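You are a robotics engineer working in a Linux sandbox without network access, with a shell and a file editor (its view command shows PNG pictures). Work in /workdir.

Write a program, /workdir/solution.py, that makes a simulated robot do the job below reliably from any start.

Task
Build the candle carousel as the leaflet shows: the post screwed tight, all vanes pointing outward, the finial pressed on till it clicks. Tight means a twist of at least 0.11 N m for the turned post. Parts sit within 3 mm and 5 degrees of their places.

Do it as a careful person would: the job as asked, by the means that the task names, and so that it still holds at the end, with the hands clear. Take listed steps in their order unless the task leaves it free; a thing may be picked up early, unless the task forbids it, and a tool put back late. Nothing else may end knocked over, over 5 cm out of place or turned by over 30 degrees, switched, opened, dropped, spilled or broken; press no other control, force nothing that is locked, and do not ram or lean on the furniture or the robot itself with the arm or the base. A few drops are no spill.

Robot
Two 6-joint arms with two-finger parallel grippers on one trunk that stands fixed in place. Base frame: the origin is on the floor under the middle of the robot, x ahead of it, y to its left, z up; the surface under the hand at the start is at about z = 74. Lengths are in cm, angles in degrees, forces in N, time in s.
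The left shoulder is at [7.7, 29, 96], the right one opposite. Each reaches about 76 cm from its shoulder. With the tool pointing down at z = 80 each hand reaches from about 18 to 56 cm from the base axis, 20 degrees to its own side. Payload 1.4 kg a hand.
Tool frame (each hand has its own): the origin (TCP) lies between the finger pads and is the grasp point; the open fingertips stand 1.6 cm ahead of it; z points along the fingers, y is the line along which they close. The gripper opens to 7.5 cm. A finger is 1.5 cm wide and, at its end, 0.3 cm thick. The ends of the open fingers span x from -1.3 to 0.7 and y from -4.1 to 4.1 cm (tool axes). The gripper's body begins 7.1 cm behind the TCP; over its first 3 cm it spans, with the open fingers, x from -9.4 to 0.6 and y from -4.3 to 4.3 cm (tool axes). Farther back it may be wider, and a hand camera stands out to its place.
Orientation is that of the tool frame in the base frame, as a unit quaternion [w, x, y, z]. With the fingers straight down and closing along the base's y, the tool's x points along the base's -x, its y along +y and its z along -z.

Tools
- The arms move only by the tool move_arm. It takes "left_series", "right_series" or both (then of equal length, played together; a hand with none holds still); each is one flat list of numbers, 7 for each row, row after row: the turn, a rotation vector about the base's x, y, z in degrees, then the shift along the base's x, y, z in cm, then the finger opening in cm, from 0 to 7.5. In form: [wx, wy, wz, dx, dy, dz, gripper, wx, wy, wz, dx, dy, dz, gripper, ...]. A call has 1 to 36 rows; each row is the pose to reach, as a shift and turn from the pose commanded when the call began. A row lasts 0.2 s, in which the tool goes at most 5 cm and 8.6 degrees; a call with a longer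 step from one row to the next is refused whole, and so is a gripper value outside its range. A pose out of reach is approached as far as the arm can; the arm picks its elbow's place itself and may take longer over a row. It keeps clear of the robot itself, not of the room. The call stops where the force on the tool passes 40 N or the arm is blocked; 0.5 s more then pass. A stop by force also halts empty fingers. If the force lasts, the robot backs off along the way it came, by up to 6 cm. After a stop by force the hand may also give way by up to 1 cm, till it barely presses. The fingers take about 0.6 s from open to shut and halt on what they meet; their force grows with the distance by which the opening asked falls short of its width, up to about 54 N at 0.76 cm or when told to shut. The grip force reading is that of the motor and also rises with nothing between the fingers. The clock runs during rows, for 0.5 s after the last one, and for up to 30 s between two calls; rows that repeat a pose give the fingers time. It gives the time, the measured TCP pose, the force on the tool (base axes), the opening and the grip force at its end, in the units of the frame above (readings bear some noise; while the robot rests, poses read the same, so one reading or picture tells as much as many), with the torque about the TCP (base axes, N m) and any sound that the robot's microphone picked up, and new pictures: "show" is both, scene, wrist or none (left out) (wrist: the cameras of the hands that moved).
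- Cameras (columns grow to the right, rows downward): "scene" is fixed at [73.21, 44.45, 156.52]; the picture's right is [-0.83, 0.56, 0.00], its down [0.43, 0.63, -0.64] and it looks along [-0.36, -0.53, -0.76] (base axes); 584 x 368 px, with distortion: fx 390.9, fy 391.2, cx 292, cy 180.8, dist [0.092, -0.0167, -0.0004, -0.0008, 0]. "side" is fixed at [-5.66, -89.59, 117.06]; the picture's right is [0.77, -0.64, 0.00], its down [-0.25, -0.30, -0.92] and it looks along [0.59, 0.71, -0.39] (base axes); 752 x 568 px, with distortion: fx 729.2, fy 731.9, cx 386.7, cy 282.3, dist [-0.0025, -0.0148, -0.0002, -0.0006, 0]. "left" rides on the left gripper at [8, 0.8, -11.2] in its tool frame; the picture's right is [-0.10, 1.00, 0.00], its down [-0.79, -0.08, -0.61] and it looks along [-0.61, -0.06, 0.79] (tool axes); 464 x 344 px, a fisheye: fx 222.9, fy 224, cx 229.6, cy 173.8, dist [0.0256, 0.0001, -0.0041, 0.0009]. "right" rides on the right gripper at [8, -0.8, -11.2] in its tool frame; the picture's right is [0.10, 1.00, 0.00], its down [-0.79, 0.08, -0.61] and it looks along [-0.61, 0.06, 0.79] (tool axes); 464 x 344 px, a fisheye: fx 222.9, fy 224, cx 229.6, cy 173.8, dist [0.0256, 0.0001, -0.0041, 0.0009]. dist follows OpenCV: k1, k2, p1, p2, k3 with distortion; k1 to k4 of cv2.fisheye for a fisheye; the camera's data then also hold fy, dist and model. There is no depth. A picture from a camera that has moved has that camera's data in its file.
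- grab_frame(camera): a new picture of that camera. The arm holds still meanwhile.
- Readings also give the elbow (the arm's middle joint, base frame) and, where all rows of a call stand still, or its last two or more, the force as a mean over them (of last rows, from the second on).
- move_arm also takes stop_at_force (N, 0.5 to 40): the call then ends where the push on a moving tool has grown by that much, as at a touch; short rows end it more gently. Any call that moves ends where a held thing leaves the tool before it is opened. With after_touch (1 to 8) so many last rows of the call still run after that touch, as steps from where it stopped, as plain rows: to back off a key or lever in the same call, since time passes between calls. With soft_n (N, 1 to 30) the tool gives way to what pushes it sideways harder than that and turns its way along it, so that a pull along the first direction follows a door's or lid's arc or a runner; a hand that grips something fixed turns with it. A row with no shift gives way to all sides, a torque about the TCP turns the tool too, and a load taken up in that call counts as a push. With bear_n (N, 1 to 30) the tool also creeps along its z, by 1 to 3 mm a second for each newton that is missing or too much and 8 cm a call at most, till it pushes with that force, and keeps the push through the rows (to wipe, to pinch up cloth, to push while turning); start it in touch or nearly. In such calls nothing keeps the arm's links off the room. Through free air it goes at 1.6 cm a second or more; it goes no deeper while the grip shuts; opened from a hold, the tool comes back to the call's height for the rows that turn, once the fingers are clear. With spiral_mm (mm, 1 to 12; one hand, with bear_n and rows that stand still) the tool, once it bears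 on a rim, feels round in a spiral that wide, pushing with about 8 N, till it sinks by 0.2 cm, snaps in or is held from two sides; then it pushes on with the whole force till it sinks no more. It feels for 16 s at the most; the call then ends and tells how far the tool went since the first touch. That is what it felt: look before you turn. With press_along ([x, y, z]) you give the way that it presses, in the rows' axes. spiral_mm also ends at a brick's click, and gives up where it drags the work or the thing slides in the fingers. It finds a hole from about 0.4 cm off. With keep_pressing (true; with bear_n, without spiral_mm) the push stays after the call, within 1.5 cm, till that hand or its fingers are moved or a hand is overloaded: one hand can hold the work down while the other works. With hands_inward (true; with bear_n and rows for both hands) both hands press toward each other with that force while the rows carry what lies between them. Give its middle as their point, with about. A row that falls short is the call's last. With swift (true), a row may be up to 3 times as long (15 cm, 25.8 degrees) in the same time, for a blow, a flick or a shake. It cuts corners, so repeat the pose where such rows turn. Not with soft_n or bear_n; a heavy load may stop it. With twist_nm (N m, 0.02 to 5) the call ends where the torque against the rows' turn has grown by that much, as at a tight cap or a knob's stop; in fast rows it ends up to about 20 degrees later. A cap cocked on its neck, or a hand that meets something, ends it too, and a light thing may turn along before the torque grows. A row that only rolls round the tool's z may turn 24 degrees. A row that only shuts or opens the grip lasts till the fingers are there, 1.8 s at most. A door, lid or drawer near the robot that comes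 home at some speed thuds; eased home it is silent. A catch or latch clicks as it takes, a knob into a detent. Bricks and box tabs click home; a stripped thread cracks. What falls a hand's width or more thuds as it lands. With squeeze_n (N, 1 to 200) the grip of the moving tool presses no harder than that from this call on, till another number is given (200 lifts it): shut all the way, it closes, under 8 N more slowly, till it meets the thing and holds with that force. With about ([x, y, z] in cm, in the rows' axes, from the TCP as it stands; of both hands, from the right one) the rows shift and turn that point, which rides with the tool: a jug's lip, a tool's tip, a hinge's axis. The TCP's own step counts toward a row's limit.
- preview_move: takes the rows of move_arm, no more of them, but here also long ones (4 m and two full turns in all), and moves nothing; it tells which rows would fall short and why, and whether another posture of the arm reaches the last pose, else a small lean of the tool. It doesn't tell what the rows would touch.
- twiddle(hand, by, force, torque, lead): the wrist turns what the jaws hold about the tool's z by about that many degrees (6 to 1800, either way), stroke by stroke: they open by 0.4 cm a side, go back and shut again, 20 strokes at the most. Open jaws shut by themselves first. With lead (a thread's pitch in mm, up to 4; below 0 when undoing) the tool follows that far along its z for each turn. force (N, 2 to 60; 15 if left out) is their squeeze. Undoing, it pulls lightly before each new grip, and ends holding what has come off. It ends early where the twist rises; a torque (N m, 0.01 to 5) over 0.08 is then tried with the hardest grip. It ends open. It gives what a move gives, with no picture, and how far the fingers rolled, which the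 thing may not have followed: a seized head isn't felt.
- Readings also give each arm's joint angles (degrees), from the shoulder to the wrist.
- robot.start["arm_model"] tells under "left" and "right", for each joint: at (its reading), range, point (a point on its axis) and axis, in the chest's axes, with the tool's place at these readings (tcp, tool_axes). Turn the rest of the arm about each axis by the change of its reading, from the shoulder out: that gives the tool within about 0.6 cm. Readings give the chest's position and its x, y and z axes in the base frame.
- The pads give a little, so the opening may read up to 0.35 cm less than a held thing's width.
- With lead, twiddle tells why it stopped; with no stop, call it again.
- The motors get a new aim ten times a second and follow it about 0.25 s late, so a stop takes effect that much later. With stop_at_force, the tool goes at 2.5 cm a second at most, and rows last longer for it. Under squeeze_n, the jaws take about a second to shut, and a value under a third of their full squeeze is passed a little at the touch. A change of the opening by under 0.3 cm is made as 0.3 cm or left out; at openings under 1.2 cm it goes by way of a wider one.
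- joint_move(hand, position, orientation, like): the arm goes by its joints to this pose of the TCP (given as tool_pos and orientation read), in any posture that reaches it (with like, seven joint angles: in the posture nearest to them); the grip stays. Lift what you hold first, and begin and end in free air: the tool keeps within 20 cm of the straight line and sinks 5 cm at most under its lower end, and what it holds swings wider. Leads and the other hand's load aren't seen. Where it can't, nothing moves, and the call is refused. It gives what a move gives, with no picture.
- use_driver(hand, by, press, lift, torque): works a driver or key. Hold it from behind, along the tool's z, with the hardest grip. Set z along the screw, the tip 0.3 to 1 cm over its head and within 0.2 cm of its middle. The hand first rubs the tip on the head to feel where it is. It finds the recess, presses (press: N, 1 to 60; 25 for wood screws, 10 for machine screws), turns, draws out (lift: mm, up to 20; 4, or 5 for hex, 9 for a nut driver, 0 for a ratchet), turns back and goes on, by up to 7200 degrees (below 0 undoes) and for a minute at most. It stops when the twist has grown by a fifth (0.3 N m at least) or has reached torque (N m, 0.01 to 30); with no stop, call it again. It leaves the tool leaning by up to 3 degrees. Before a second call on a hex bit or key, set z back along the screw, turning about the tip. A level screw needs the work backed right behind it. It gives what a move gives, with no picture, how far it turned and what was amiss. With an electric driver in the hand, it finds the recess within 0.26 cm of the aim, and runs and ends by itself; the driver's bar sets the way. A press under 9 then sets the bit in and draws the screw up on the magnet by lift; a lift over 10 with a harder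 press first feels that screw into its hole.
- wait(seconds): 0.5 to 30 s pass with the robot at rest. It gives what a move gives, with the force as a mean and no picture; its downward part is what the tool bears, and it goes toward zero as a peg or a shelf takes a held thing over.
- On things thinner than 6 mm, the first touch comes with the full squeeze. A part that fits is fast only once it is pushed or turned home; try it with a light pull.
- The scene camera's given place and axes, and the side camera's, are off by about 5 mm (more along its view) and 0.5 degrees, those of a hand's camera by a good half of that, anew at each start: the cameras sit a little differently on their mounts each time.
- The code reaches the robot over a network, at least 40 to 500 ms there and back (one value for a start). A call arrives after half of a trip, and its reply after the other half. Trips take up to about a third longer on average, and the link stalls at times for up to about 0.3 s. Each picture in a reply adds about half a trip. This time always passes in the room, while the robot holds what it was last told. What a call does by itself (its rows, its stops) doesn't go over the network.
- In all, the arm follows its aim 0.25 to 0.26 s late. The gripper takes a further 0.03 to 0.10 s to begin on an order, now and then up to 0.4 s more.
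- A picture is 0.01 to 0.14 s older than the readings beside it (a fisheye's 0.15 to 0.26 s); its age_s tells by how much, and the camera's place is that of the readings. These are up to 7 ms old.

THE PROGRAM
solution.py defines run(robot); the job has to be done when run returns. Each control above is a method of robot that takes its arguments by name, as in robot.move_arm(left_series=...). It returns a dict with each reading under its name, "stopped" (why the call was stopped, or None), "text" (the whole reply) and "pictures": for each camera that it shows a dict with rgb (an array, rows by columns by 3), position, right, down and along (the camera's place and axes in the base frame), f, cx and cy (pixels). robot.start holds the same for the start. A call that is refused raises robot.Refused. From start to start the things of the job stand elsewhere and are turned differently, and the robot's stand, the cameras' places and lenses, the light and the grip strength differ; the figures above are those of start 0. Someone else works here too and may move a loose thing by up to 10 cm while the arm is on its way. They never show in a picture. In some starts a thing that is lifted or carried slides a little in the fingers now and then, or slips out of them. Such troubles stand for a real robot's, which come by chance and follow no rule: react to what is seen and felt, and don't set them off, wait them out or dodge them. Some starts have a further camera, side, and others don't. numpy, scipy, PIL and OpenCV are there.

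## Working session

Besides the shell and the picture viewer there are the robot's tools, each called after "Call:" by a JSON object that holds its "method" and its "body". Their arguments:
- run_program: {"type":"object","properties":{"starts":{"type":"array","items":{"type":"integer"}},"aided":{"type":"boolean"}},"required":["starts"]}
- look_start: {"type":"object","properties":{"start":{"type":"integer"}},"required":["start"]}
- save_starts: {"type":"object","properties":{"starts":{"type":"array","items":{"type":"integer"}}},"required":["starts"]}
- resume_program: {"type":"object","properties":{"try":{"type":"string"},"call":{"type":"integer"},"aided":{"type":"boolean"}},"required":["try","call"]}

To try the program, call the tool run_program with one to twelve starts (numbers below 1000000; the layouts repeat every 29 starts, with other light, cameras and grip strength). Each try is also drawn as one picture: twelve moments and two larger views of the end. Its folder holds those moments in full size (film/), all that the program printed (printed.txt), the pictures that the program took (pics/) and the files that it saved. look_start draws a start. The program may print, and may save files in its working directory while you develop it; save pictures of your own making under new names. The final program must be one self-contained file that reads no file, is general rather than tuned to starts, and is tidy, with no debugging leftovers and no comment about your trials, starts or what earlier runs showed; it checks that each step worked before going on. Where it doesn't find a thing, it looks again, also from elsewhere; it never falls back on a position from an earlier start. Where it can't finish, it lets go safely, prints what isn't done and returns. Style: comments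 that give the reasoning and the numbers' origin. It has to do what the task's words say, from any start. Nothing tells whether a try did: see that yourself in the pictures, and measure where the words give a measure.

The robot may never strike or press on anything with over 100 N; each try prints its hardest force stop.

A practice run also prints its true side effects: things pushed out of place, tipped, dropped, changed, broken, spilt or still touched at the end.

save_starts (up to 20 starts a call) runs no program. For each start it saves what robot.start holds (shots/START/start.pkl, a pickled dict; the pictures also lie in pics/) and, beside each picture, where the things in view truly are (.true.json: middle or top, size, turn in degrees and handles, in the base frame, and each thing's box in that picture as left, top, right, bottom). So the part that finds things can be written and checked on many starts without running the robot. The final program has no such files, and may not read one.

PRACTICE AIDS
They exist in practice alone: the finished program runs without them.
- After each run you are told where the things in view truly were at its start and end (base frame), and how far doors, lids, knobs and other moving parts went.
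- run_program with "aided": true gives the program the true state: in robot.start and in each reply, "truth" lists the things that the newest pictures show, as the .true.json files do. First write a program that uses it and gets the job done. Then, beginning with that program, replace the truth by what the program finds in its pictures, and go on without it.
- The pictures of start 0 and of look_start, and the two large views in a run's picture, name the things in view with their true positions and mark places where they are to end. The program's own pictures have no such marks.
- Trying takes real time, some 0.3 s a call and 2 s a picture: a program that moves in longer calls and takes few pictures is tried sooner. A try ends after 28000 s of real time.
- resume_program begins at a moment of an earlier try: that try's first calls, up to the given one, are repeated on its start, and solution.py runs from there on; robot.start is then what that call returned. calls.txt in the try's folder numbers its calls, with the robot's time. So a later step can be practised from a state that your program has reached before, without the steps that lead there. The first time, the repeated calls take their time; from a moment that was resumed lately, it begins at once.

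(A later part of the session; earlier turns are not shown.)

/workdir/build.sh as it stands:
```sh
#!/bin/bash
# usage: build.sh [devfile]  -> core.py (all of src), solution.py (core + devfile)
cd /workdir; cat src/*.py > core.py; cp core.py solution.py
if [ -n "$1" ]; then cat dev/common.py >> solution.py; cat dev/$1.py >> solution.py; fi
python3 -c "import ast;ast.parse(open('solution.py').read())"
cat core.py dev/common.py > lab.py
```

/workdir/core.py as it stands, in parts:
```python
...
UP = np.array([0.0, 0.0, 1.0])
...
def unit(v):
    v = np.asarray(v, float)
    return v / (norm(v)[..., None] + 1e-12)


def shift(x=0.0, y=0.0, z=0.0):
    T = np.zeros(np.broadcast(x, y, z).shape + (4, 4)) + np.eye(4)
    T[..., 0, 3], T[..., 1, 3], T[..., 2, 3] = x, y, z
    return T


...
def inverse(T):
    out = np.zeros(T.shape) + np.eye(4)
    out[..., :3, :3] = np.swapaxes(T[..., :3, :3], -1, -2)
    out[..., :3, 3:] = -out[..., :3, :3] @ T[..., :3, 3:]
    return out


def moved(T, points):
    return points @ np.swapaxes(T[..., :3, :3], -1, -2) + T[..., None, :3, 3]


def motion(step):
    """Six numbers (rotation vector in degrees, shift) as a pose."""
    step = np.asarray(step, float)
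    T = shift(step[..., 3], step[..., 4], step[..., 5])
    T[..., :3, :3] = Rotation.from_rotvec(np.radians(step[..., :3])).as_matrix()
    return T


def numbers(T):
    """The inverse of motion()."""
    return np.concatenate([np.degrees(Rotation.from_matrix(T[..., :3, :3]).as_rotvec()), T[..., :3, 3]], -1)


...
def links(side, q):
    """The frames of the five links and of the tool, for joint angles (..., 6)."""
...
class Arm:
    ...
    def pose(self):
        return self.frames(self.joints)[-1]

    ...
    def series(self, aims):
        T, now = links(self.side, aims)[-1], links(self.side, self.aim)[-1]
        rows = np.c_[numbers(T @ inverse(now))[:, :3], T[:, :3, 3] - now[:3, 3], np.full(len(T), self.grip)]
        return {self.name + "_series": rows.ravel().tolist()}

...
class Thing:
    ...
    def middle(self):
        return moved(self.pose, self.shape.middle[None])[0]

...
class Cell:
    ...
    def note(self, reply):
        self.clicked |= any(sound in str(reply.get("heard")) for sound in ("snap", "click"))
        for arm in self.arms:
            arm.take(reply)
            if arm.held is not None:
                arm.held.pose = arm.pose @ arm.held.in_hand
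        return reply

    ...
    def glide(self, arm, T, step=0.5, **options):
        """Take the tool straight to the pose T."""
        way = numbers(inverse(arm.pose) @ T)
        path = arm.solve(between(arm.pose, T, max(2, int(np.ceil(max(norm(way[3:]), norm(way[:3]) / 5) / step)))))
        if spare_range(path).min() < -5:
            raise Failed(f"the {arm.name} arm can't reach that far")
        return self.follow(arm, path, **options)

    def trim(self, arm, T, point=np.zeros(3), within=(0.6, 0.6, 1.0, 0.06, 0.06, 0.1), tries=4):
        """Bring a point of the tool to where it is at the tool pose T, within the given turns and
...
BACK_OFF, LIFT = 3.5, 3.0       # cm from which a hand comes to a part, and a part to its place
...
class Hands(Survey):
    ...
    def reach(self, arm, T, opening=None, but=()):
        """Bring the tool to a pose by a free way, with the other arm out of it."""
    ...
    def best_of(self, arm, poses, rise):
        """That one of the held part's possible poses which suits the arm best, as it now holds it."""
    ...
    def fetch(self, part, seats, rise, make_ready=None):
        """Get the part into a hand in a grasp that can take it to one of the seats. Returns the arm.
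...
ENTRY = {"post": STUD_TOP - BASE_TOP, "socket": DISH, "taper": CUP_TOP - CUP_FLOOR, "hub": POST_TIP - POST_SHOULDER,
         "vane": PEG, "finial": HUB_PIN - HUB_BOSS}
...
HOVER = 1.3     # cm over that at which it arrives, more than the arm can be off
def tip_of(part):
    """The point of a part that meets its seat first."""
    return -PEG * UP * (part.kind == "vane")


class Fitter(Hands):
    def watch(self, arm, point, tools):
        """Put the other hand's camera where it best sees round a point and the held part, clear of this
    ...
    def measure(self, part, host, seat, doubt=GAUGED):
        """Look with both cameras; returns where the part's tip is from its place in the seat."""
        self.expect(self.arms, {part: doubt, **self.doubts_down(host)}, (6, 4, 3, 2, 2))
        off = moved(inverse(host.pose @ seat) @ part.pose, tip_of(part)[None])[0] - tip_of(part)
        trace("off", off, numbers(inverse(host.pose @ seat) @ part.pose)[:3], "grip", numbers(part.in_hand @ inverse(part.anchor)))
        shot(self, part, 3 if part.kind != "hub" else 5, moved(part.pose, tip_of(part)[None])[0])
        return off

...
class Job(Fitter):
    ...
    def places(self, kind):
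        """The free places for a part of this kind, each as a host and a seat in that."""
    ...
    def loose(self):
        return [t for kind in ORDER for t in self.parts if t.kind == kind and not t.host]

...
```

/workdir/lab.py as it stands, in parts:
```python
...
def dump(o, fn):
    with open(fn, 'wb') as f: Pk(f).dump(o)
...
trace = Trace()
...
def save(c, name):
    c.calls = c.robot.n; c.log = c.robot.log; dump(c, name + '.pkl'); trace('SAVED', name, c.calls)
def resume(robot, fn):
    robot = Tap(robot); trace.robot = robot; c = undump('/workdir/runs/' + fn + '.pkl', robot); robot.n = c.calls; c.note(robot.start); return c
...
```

```bash
cd /workdir && for s in 12 15 10 3 14; do echo $s; grep -E "STEP" runs/033_start$s/trace.txt | head -12 | awk '{printf "%s:%s ", $4, $8}'; echo; done
cat > dev/spiral.py <<'E'
def run(robot):
    c = resume(robot, '033_start12/s228')
    part = [t for t in c.loose() if t.kind == 'socket'][0]
    part = min((t for t in c.loose() if t.kind == 'socket'), key=lambda t: -t.middle[2])
    entry = ENTRY['socket']; rise = entry + HOVER
    poses = np.array([h.pose @ s for h, s in c.places('socket')])
    arm = c.fetch(part, poses, rise)
    host, seat = c.places('socket')[c.best_of(arm, poses, rise)]
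    def tool(h, off=(0, 0)): return shift(*off) @ host.pose @ seat @ shift(z=h) @ inverse(part.in_hand)
    c.reach(arm, tool(rise))
    c.watch(arm, moved(host.pose @ seat, tip_of(part)[None] + entry * UP)[0], np.array([tool(0), tool(0) @ shift(z=-BACK_OFF)]))
    c.measure(part, host, seat, part.doubt); part.anchor = part.in_hand
    save(c, 'hover')
    for off, bear in (((0, 0), 4), ((0.25, 0), 4), ((0, 0.25), 4), ((-0.25, 0), 4), ((0, -0.25), 4), ((0.25, 0.25), 4)):
        trace('TRIAL', off, bear)
        c.measure(part, host, seat, part.doubt); part.anchor = part.in_hand
        c.glide(arm, tool(entry + 0.3, off), 0.3)
        c.measure(part, host, seat)
        before = arm.pose; t0 = c.robot.log[-1][3].get('time')
        r = c.note(c.robot.move_arm(**arm.series(np.array([arm.aim] * 2)), bear_n=bear, spiral_mm=5, press_along=[0, 0, -1]))
        trace('SPIRAL', r['time'], r['stopped'], r[arm.name + '_ft_force'], numbers(inverse(before) @ arm.pose), r['text'][:600].replace('\n', ' | '))
        trace('aim-read', arm.aim - arm.read)
        arm.aim = arm.read.copy()
        c.measure(part, host, seat, part.doubt)
        c.glide(arm, shift(z=1.2) @ arm.pose, 0.3, learn=False)
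        c.glide(arm, tool(rise), 0.3, learn=False)
        trace('after', arm.aim - arm.read)
        aim = arm.read.copy(); T = links(arm.side, aim)[-1]; x, y, z, w = Rotation.from_matrix(T[:3, :3]).as_quat()
        try:
            c.note(c.robot.joint_move(hand=arm.name, position=T[:3, 3].tolist(), orientation=[w, x, y, z], like=np.insert(aim, 2, 0).tolist())); arm.aim = aim
            trace('resync', arm.aim - arm.read)
        except c.robot.Refused as e: trace('refused', e)
    c.log = c.robot.log; dump(c, 'end.pkl')
E
```

```text
12
47:0 67:0 85:0 138:1 229:1 235:1 357:1 463:1 470:1 482:1 493:1 501:1 
15
47:0 66:0 86:0 177:1 267:1 273:1 357:2 479:2 500:3 536:4 584:4 646:5 
10
49:0 67:0 87:0 165:1 256:1 262:1 321:2 444:2 452:2 573:2 595:2 621:3 
3
46:0 66:0 84:0 103:0 181:1 271:1 277:1 328:2 363:3 484:3 490:3 593:3 
14
47:0 64:0 86:0 103:0 120:0 165:1 254:1 260:1 293:2 311:2 366:2 399:3 
```

```bash
cd /workdir && sed -i 's/033_start12\/s228/033_start12\/s235/' dev/spiral.py && ./build.sh spiral
```

```text
(no output)
```

Call:
{"method": "resume_program", "body": {"try": "033_start12", "call": 235, "aided": true}}

```text
start 12: the program ran to its end; ended at 776 s after 81 calls; force stops 0; side effects: car cup is still touched; picture: runs/034_start12/film.png
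truly, at the start (base frame, cm): round carousel base middle [59.1, -0.5, 75.5], turned -90.0 degrees; brass candle socket middle [63.9, 30.8, 75.6], turned -136.0 degrees; small red taper middle [55.4, 33.8, 78.0], turned -90.0 degrees; brass candle socket middle [63.0, 18.2, 75.6], turned 41.0 degrees; small red taper middle [55.4, 26.6, 78.0], turned -90.0 degrees; brass candle socket middle [38.6, 18.9, 75.6], turned -18.0 degrees; small red taper middle [55.4, 19.4, 78.0], turned -90.0 degrees; brass candle socket middle [49.8, 33.7, 75.8], turned 65.0 degrees; small red taper middle [55.4, 12.2, 78.0], turned -90.0 degrees; vane hub middle [62.9, -23.8, 76.4], turned -77.0 degrees; wooden vane middle [43.9, -14.0, 75.3], turned 12.0 degrees; wooden vane middle [41.0, -41.0, 75.3], turned -119.0 degrees; wooden vane middle [43.0, -27.4, 75.0], turned -98.0 degrees; wooden vane middle [49.3, -40.1, 75.2], turned 88.0 degrees; wooden vane middle [66.7, -43.6, 75.3], turned -17.0 degrees; wooden vane middle [47.7, -52.7, 75.3], turned 129.0 degrees
truly, at the end (base frame, cm): round carousel base middle [41.7, -8.8, 75.5], turned -141.0 degrees; brass candle socket middle [63.9, 30.8, 75.6], turned -136.0 degrees; small red taper middle [55.4, 33.8, 78.0], turned -90.0 degrees; brass candle socket middle [63.0, 18.2, 75.6], turned 41.0 degrees; small red taper middle [55.4, 26.6, 78.0], turned -90.0 degrees; brass candle socket middle [38.6, 18.9, 75.6], turned -18.0 degrees; small red taper middle [55.4, 19.4, 78.0], turned -90.0 degrees; brass candle socket middle [42.3, -1.7, 78.5], turned -22.0 degrees; small red taper middle [55.4, 12.2, 78.0], turned -90.0 degrees; vane hub middle [62.9, -23.8, 76.4], turned -77.0 degrees; wooden vane middle [43.3, 45.0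, 75.3], turned 38.0 degrees; wooden vane middle [41.0, -41.0, 75.3], turned -119.0 degrees; wooden vane middle [43.0, -27.4, 75.0], turned -98.0 degrees; wooden vane middle [49.3, -40.1, 75.2], turned 88.0 degrees; wooden vane middle [66.7, -43.6, 75.3], turned -17.0 degrees; wooden vane middle [47.7, -52.7, 75.3], turned 129.0 degrees
```

```bash
cd /workdir; grep -v "\] look" runs/034_start12/trace.txt | cut -c1-420
```

```text
[235 319s] pick socket left 6 0 [50.1 33.6 75.8] 19
[243 328s] closed 0.9 1.83 [ 0.71  0.27 -0.13 -0.03 -0.18 -0.05]
[248 343s] watch [-18.45  -6.26  12.35]
[250 344s] off [-0.25  0.29  2.08] [-0.33 -0.7   0.07] grip [-0.36 -0.91  0.28  0.03 -0.    0.22]
[250 344s] SAVED hover 250
[250 344s] TRIAL (0, 0) 4
[252 346s] off [-0.26  0.28  2.06] [-0.17 -0.46  0.01] grip [-0.05  0.3   0.11 -0.02 -0.    0.03]
[255 348s] off [-0.2  -0.09  1.29] [-0.13  0.27 -0.01] grip [-0.02 -0.02  0.01 -0.    0.   -0.  ]
[256 364s] SPIRAL 630.6 None [-12.6, 7.1, 8.2] [ 1.02 -1.13 -0.9   0.81  0.42  0.97] time: 630.6 | left_tool_pos: [43.15, -3.58, 78.45] | left_orientation: [0.197, 0.747, 0.597, -0.215] | left_ft_force: [-12.6, 7.1, 8.2] | left_mean force: [-1.27, 1.97, 7.4] | left_moment: [0.0, -0.14, 0.0] | left_finger_gap: 1.8 | left_grasp_force: 29.4 | left_joint angles: [36.6, 49.9, 0.0, 80.4, 32.4, 60.5, -61.5] | left_elbow: [2
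[256 364s] aim-read [ 1.43 -0.86  1.83 -1.06  2.45  0.98]
[258 368s] guessed socket 0.54 84 85
[258 368s] off [0.03 0.03 0.17] [-1.2   1.14 -0.19] grip [-0.12  1.68  0.12 -0.06 -0.    0.04]
[260 373s] after [-0.54 -5.02  1.11  1.34 -1.33  1.18]
[261 374s] resync [-0.14 -0.1   0.02  0.    0.04 -0.13]
[261 374s] TRIAL (0.25, 0) 4
[263 375s] off [-0.03  0.08  0.15] [0.44 0.38 1.46] grip [ 0.03  1.78  0.03 -0.04 -0.   -0.04]
[266 380s] guessed socket 0.55 84 85
[266 380s] off [-0.08 -0.08  1.15] [-0.37  0.39 -0.04] grip [ 0.02  0.01 -0.01  0.   -0.    0.  ]
[267 396s] SPIRAL 663.0 None [8.2, -1.3, 8.9] [-4.38 -4.12  2.75 -0.73  0.88  0.58] time: 663.0 | left_tool_pos: [44.33, -4.61, 79.73] | left_orientation: [0.262, 0.753, 0.565, -0.212] | left_ft_force: [8.2, -1.3, 8.9] | left_mean force: [-0.19, 1.04, 6.37] | left_moment: [0.18, 0.24, -0.08] | left_finger_gap: 1.8 | left_grasp_force: 30.1 | left_joint angles: [36.0, 46.7, 0.0, 85.8, 23.0, 58.2, -63.2] | left_elbow: [
[267 396s] aim-read [-0.53 -0.03 -7.7  12.58  0.38 -1.67]
[269 398s] off [1.06 1.21 1.31] [ 4.05 -4.56  0.57] grip [-0.13  0.38  0.    0.03  0.   -0.04]
[271 401s] after [-1.41  1.06 -3.29  4.56  0.94 -0.88]
[272 401s] resync [-0.    0.35 -0.41  0.62 -0.02 -0.24]
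[272 401s] TRIAL (0, 0.25) 4
[274 403s] off [ 0.37 -0.38  1.26] [ 0.23 -0.   -0.13] grip [ 0.14  0.97 -0.13 -0.07  0.    0.08]
[277 405s] off [-0.04 -0.04  1.34] [0.27 0.01 0.01] grip [-0.   -0.01  0.   -0.   -0.   -0.  ]
[278 420s] SPIRAL 691.1 None [8.9, -0.4, 7.6] [-4.38 -4.51  3.33 -0.56  0.61  0.76] time: 691.1 | left_tool_pos: [44.07, -4.48, 79.71] | left_orientation: [0.278, 0.752, 0.557, -0.215] | left_ft_force: [8.9, -0.4, 7.6] | left_mean force: [-0.05, 1.25, 6.36] | left_moment: [0.18, 0.17, -0.06] | left_finger_gap: 1.8 | left_grasp_force: 29.2 | left_joint angles: [35.8, 45.2, 0.0, 89.5, 18.9, 57.1, -63.3] | left_elbow: [
[278 420s] aim-read [-0.63  0.33 -9.13 14.65  0.36 -1.74]
[280 421s] off [1.   1.03 1.33] [ 5.02 -5.8   0.33] grip [-0.18  0.16  0.11  0.07  0.   -0.11]
[282 424s] after [-1.41  1.46 -3.94  4.5   0.9  -1.17]
[283 425s] resync [ 0.03  0.03  0.21 -0.    0.05 -0.05]
[283 425s] TRIAL (-0.25, 0) 4
[285 426s] off [ 0.11 -0.64  1.27] [-0.28  0.21 -0.19] grip [-0.09  0.49  0.11 -0.   -0.   -0.02]
[288 428s] off [ 0.09 -0.53  1.47] [-0.24  0.34 -0.41] grip [ 0.05  0.11 -0.02  0.   -0.    0.  ]
[289 444s] SPIRAL 719.1 None [8.0, -0.5, 6.8] [-5.38 -4.98  3.95 -0.47  0.79  0.81] time: 719.1 | left_tool_pos: [43.83, -4.68, 79.73] | left_orientation: [0.286, 0.751, 0.553, -0.218] | left_ft_force: [8.0, -0.5, 6.8] | left_mean force: [0.22, 1.04, 6.43] | left_moment: [0.12, 0.23, -0.07] | left_finger_gap: 1.8 | left_grasp_force: 29.7 | left_joint angles: [35.9, 44.7, 0.0, 90.9, 17.1, 56.6, -63.1] | left_elbow: [2
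[289 444s] aim-read [ -0.52   0.66 -10.02  15.98   0.58  -1.48]
[291 446s] off [1.22 0.8  1.33] [ 5.18 -6.34  0.15] grip [ 0.03  0.17 -0.12  0.04  0.   -0.06]
[293 449s] after [-1.26  0.83 -2.87  3.12  1.02 -1.33]
[294 450s] resync [ 0.05  0.17 -0.01  0.28  0.16  0.08]
[294 450s] TRIAL (0, -0.25) 4
[296 451s] off [ 0.11 -0.79  1.26] [-0.64  0.6   0.02] grip [-0.08  0.63 -0.01 -0.02  0.    0.01]
[299 453s] off [ 0.31 -0.3   1.4 ] [-0.22  0.32 -0.54] grip [ 0.02  0.04 -0.01  0.   -0.    0.  ]
[300 466s] SPIRAL 742.9 stopped in row 2 (left hand): it sank and bears again, or is held from two sides; the commanded pose is now the measured one [-0.5, 0.7, 1.2] [-3.2  -5.48  4.46  1.69 -0.66 -0.07] time: 742.9 | left_tool_pos: [42.95, -2.36, 78.78] | left_orientation: [0.275, 0.758, 0.543, -0.236] | left_ft_force: [-0.5, 0.7, 1.2] | left_mean force: [-0.17, 0.11, 6.54] | left_moment: [0.08, 0.1, -0.03] | left_f
[300 466s] aim-read [  1.82   6.01 -14.93  15.27   2.92   2.8 ]
[302 469s] guessed socket 0.48 76 71
[302 469s] off [-0.06  0.1   0.41] [ 3.28 -6.4  -3.95] grip [-0.09  0.17  0.03  0.02  0.    0.01]
[304 473s] after [ 0.44  1.42 -1.68  1.49  0.54  0.81]
[305 473s] resync [ 0.11 -0.07  0.45 -0.52 -0.01 -0.01]
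[305 473s] TRIAL (0.25, 0.25) 4
[307 474s] off [-0.17 -0.18  2.26] [-0.67 -0.89 -0.14] grip [-0.03 -1.5  -0.03  0.02  0.   -0.04]
[310 477s] off [-0.16  0.3   1.38] [ 0.11 -0.2  -0.  ] grip [-0.03 -0.01  0.01  0.    0.   -0.  ]
[311 488s] SPIRAL 768.7 stopped in row 2 (left hand): it sank and bears again, or is held from two sides; the commanded pose is now the measured one [-0.1, 0.0, 1.3] [-6.75 -3.71  5.98  0.64 -1.17  0.62] time: 768.7 | left_tool_pos: [42.14, -2.38, 78.97] | left_orientation: [0.292, 0.754, 0.558, -0.188] | left_ft_force: [-0.1, 0.0, 1.3] | left_mean force: [2.37, 0.17, 6.93] | left_moment: [0.04, 0.01, -0.08] | left_f
[311 488s] aim-read [ -0.24   8.06 -19.02  19.29   0.36  -0.34]
[313 491s] guessed socket 0.55 82 83
[313 491s] off [-0.05  0.07  0.51] [ 7.46 -6.4  -2.68] grip [ 0.25 -0.29 -0.03  0.04 -0.   -0.01]
[315 496s] after [ 0.41  1.2  -1.03  1.06  0.84  0.74]
[316 496s] resync [ 0.07  0.04  0.02  0.   -0.03 -0.28]
```

```bash
cd /workdir
cat > dev/slant.py <<'E'
def run(robot):
    c = resume(robot, '033_start12/s235')
    part = min((t for t in c.loose() if t.kind == 'socket'), key=lambda t: -t.middle[2])
    entry = ENTRY['socket']; rise = entry + HOVER
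    poses = np.array([h.pose @ s for h, s in c.places('socket')])
    arm = c.fetch(part, poses, rise)
    host, seat = c.places('socket')[c.best_of(arm, poses, rise)]
    def tool(h, u=np.array([1., 0, 0]), along=0, slant=0, off=(0, 0)):
        S = host.pose @ seat
        return shift(*off) @ shift(*(S[:3, 3] + along * u + h * UP)) @ motion(np.r_[slant * np.cross(UP, u), 0, 0, 0]) @ shift(*-S[:3, 3]) @ S @ inverse(part.in_hand)
    c.reach(arm, tool(rise))
    c.watch(arm, moved(host.pose @ seat, tip_of(part)[None] + entry * UP)[0], np.array([tool(0), tool(0) @ shift(z=-BACK_OFF)]))
    side = unit(np.cross(arm.pose[:3, 1], UP)); cross = np.cross(UP, side)
    k = 0
    for u in (side, -side, cross):
      for off in ((0, 0), (0.2, 0), (0, 0.2), (-0.2, 0), (0, -0.2)):
        v = np.cross(UP, u); o = (off[0] * u + off[1] * v)[:2]
        trace('TRIAL', u, off)
        c.measure(part, host, seat, part.doubt); part.anchor = part.in_hand
        c.glide(arm, tool(entry + 0.5, u, -0.35, 10, o), 0.3)
        c.trim(arm, tool(entry + 0.5, u, -0.35, 10, o), moved(part.in_hand, tip_of(part)[None])[0], (2, 2, 2, 0.1, 0.1, 0.2), 2)
        def where(tag):
            c.measure(part, host, seat); d = part.pose[:3, 3] - (host.pose @ seat)[:3, 3]
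            trace('  AT', tag, np.array([d @ u, d @ v, d[2] - entry]), round(part.tilt, 1), host.pose[:2, 3], round(np.degrees(np.arctan2(host.pose[1, 0], host.pose[0, 0])), 1))
        where('over')
        c.glide(arm, tool(entry - 0.1, u, -0.35, 10, o), 0.12, learn=False, push=2)
        where('down')
        c.glide(arm, tool(entry - 0.3, u, 0.6, 10, o), 0.12, learn=False, push=2)
        where('drag')
        c.glide(arm, tool(entry - 0.5, u, 0, 0, o), 0.2, learn=False, push=2)
        where('upright')
        c.glide(arm, shift(z=1.5) @ arm.pose, 0.3, learn=False)
        c.glide(arm, tool(rise), 0.3)
    c.log = c.robot.log; dump(c, 'end.pkl')
E
./build.sh slant
```

```text
(no output)
```

Call:
{"method": "resume_program", "body": {"try": "033_start12", "call": 235, "aided": true}}

```text
start 12: the program ran to its end; ended at 913 s after 257 calls; force stops 0; side effects: car cup is still touched; picture: runs/035_start12/film.png
truly, at the start (base frame, cm): round carousel base middle [59.1, -0.5, 75.5], turned -90.0 degrees; brass candle socket middle [63.9, 30.8, 75.6], turned -136.0 degrees; small red taper middle [55.4, 33.8, 78.0], turned -90.0 degrees; brass candle socket middle [63.0, 18.2, 75.6], turned 41.0 degrees; small red taper middle [55.4, 26.6, 78.0], turned -90.0 degrees; brass candle socket middle [38.6, 18.9, 75.6], turned -18.0 degrees; small red taper middle [55.4, 19.4, 78.0], turned -90.0 degrees; brass candle socket middle [49.8, 33.7, 75.8], turned 65.0 degrees; small red taper middle [55.4, 12.2, 78.0], turned -90.0 degrees; vane hub middle [62.9, -23.8, 76.4], turned -77.0 degrees; wooden vane middle [43.9, -14.0, 75.3], turned 12.0 degrees; wooden vane middle [41.0, -41.0, 75.3], turned -119.0 degrees; wooden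 vane middle [43.0, -27.4, 75.0], turned -98.0 degrees; wooden vane middle [49.3, -40.1, 75.2], turned 88.0 degrees; wooden vane middle [66.7, -43.6, 75.3], turned -17.0 degrees; wooden vane middle [47.7, -52.7, 75.3], turned 129.0 degrees
truly, at the end (base frame, cm): round carousel base middle [41.3, -8.6, 75.5], turned -138.0 degrees; brass candle socket middle [63.9, 30.8, 75.6], turned -136.0 degrees; small red taper middle [55.4, 33.8, 78.0], turned -90.0 degrees; brass candle socket middle [63.0, 18.2, 75.6], turned 41.0 degrees; small red taper middle [55.4, 26.6, 78.0], turned -90.0 degrees; brass candle socket middle [38.6, 18.9, 75.6], turned -18.0 degrees; small red taper middle [55.4, 19.4, 78.0], turned -90.0 degrees; brass candle socket middle [41.5, -1.4, 78.6], turned -19.0 degrees; small red taper middle [55.4, 12.2, 78.0], turned -90.0 degrees; vane hub middle [62.9, -23.8, 76.4], turned -77.0 degrees; wooden vane middle [43.3, 45.0, 75.3], turned 38.0 degrees; wooden vane middle [41.0, -41.0, 75.3], turned -119.0 degrees; wooden vane middle [43.0, -27.4, 75.0], turned -98.0 degrees; wooden vane middle [49.3, -40.1, 75.2], turned 88.0 degrees; wooden vane middle [66.7, -43.6, 75.3], turned -17.0 degrees; wooden vane middle [47.7, -52.7, 75.3], turned 129.0 degrees
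```

```bash
cd /workdir; grep -E "TRIAL|  AT|STOP|pick" runs/035_start12/trace.txt | cut -c1-200
```

```text
[235 1s] pick socket left 6 0 [50.1 33.6 75.8] 19
[248 21s] TRIAL [-0.14 -0.99  0.  ] (0, 0)
[253 26s]   AT over [-0.51 -0.14  0.51] 9.9 [ 42.26 -10.19] 36.9
[256 28s]   AT down [-0.37  0.01  0.02] 10.2 [ 42.27 -10.17] 37.1
[259 33s]   AT drag [-0.06 -0.02 -0.58] 10.4 [ 42.41 -10.4 ] 36.2
[262 37s]   AT upright [-0.05 -0.07 -0.98] 0.5 [ 42.43 -10.38] 36.1
[264 39s] TRIAL [-0.14 -0.99  0.  ] (0.2, 0)
[269 43s]   AT over [-0.22  0.1   0.63] 10.0 [ 42.39 -10.42] 36.3
[272 46s]   AT down [-0.42 -0.01  0.03] 10.5 [ 42.41 -10.41] 36.4
[275 52s]   AT drag [-0.06 -0.02 -0.63] 10.2 [ 42.47 -10.72] 36.0
[278 58s]   AT upright [ 0.02 -0.02 -0.97] 0.8 [ 42.47 -10.69] 35.9
[280 61s] TRIAL [-0.14 -0.99  0.  ] (0, 0.2)
[285 66s]   AT over [-0.54  0.37  0.62] 10.1 [ 42.4  -10.75] 36.3
[288 69s]   AT down [-0.58  0.17  0.13] 10.4 [ 42.41 -10.74] 36.4
[291 73s]   AT drag [-0.18 -0.01 -0.13] 10.4 [ 42.46 -10.74] 36.1
[294 78s]   AT upright [ 0.01 -0.03 -0.94] 0.7 [ 42.45 -10.7 ] 36.2
[296 80s] TRIAL [-0.14 -0.99  0.  ] (-0.2, 0)
[301 84s]   AT over [-0.77  0.09  0.6 ] 10.2 [ 42.4  -10.74] 36.1
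[304 87s]   AT down [-0.78 -0.11  0.12] 10.4 [ 42.4  -10.73] 36.2
[307 91s]   AT drag [-0.08 -0.01 -0.66] 10.1 [ 42.41 -10.75] 36.4
[310 98s]   AT upright [-0.04 -0.02 -0.98] 0.5 [ 42.41 -10.72] 36.3
[312 102s] TRIAL [-0.14 -0.99  0.  ] (0, -0.2)
[317 106s]   AT over [-0.41 -0.06  0.68] 10.2 [ 42.38 -10.74] 36.3
[320 109s]   AT down [-0.32 -0.04 -0.01] 9.9 [ 42.39 -10.73] 36.4
[323 115s]   AT drag [-0.08 -0.04 -0.62] 10.4 [ 42.34 -10.76] 37.1
[326 121s]   AT upright [-0.02 -0.05 -0.99] 0.5 [ 42.22 -10.76] 37.6
[328 124s] TRIAL [ 0.14  0.99 -0.  ] (0, 0)
[335 130s]   AT over [-0.36 -0.26  0.62] 10.0 [ 42.16 -10.82] 37.6
[338 136s]   AT down [ 0.03  0.   -0.59] 9.6 [ 42.14 -10.8 ] 37.8
[341 143s]   AT drag [ 0.06  0.01 -0.57] 10.0 [ 42.09 -10.7 ] 37.7
[344 151s]   AT upright [ 0.08  0.03 -0.97] 0.2 [ 42.08 -10.65] 38.1
[346 155s] TRIAL [ 0.14  0.99 -0.  ] (0.2, 0)
[351 159s]   AT over [-0.28  0.03  0.43] 9.8 [ 42.08 -10.6 ] 38.2
[354 162s]   AT down [ 0.03  0.03 -0.46] 9.9 [ 42.07 -10.61] 38.2
[357 168s]   AT drag [ 0.05 -0.01 -0.54] 10.2 [ 41.96 -10.32] 39.1
[360 176s]   AT upright [ 0.06  0.02 -0.96] 0.2 [ 41.95 -10.24] 39.4
[362 180s] TRIAL [ 0.14  0.99 -0.  ] (0, 0.2)
[367 184s]   AT over [-0.44  0.13  0.54] 10.0 [ 41.95 -10.16] 39.4
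[370 189s]   AT down [-0.35  0.18  0.13] 10.7 [ 41.92 -10.17] 39.4
[373 197s]   AT drag [ 0.03 -0.   -0.5 ] 9.7 [41.84 -9.74] 40.4
[376 205s]   AT upright [ 0.05  0.04 -0.96] 0.5 [41.86 -9.65] 40.6
[378 209s] TRIAL [ 0.14  0.99 -0.  ] (-0.2, 0)
[385 216s]   AT over [-0.71 -0.27  0.55] 10.8 [41.86 -9.62] 40.7
[388 222s]   AT down [-0.49 -0.27  0.2 ] 10.1 [41.83 -9.63] 40.7
[391 229s]   AT drag [ 0.01 -0.02 -0.49] 10.7 [41.69 -9.46] 41.5
[394 234s]   AT upright [ 0.05  0.02 -0.96] 0.4 [41.74 -9.47] 41.5
[396 237s] TRIAL [ 0.14  0.99 -0.  ] (0, -0.2)
[401 241s]   AT over [-0.26 -0.36  0.56] 10.0 [41.71 -9.42] 41.6
[404 244s]   AT down [-0.09 -0.01 -0.15] 9.7 [41.73 -9.44] 41.7
[407 249s]   AT drag [ 0.02 -0.04 -0.43] 10.5 [41.68 -9.41] 41.7
[410 256s]   AT upright [ 0.03  0.02 -0.94] 0.3 [41.72 -9.42] 41.6
[412 260s] TRIAL [ 0.99 -0.14  0.  ] (0, 0)
[417 264s]   AT over [-0.39 -0.03  0.65] 9.8 [41.74 -9.32] 41.9
[420 267s]   AT down [ 0.02 -0.17  0.13] 9.6 [41.74 -9.32] 42.0
[423 271s]   AT drag [-0.05  0.07 -0.51] 11.0 [41.74 -9.3 ] 41.9
[426 277s]   AT upright [-0.02  0.07 -0.95] 0.3 [41.74 -9.3 ] 41.8
[428 281s] TRIAL [ 0.99 -0.14  0.  ] (0.2, 0)
[433 284s]   AT over [-0.05  0.01  0.67] 10.2 [41.72 -9.26] 42.0
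[436 290s]   AT down [-0.06 -0.02 -0.59] 9.6 [41.72 -9.24] 42.0
[439 298s]   AT drag [-0.08  0.05 -0.51] 11.2 [41.78 -9.21] 41.7
[442 305s]   AT upright [-0.02  0.03 -0.96] 0.4 [41.78 -9.21] 41.6
[444 309s] TRIAL [ 0.99 -0.14  0.  ] (0, 0.2)
[449 313s]   AT over [-0.32  0.11  0.57] 9.9 [41.78 -9.12] 41.6
[452 316s]   AT down [-0.05  0.07 -0.54] 9.5 [41.78 -9.11] 41.9
[455 320s]   AT drag [-0.05  0.07 -0.51] 10.8 [41.81 -9.07] 41.7
[458 326s]   AT upright [-0.02  0.05 -0.96] 0.3 [41.79 -9.08] 41.6
[460 330s] TRIAL [ 0.99 -0.14  0.  ] (-0.2, 0)
[465 334s]   AT over [-0.51  0.03  0.58] 9.9 [41.81 -9.01] 41.5
[468 338s]   AT down [-0.52  0.02  0.07] 10.2 [41.81 -9.02] 41.5
[471 342s]   AT drag [-0.06  0.08 -0.5 ] 10.7 [41.81 -9.  ] 41.6
[474 348s]   AT upright [-0.04  0.07 -0.95] 0.1 [41.8  -9.01] 41.6
[476 353s] TRIAL [ 0.99 -0.14  0.  ] (0, -0.2)
[481 358s]   AT over [-0.25 -0.21  0.57] 9.6 [41.79 -8.96] 41.7
[484 361s]   AT down [-0.05  0.05 -0.54] 9.8 [41.79 -8.96] 41.7
[487 365s]   AT drag [-0.07  0.04 -0.5 ] 11.3 [41.79 -8.96] 41.8
[490 371s]   AT upright [-0.03  0.07 -0.95] 0.3 [41.78 -8.96] 41.7
```

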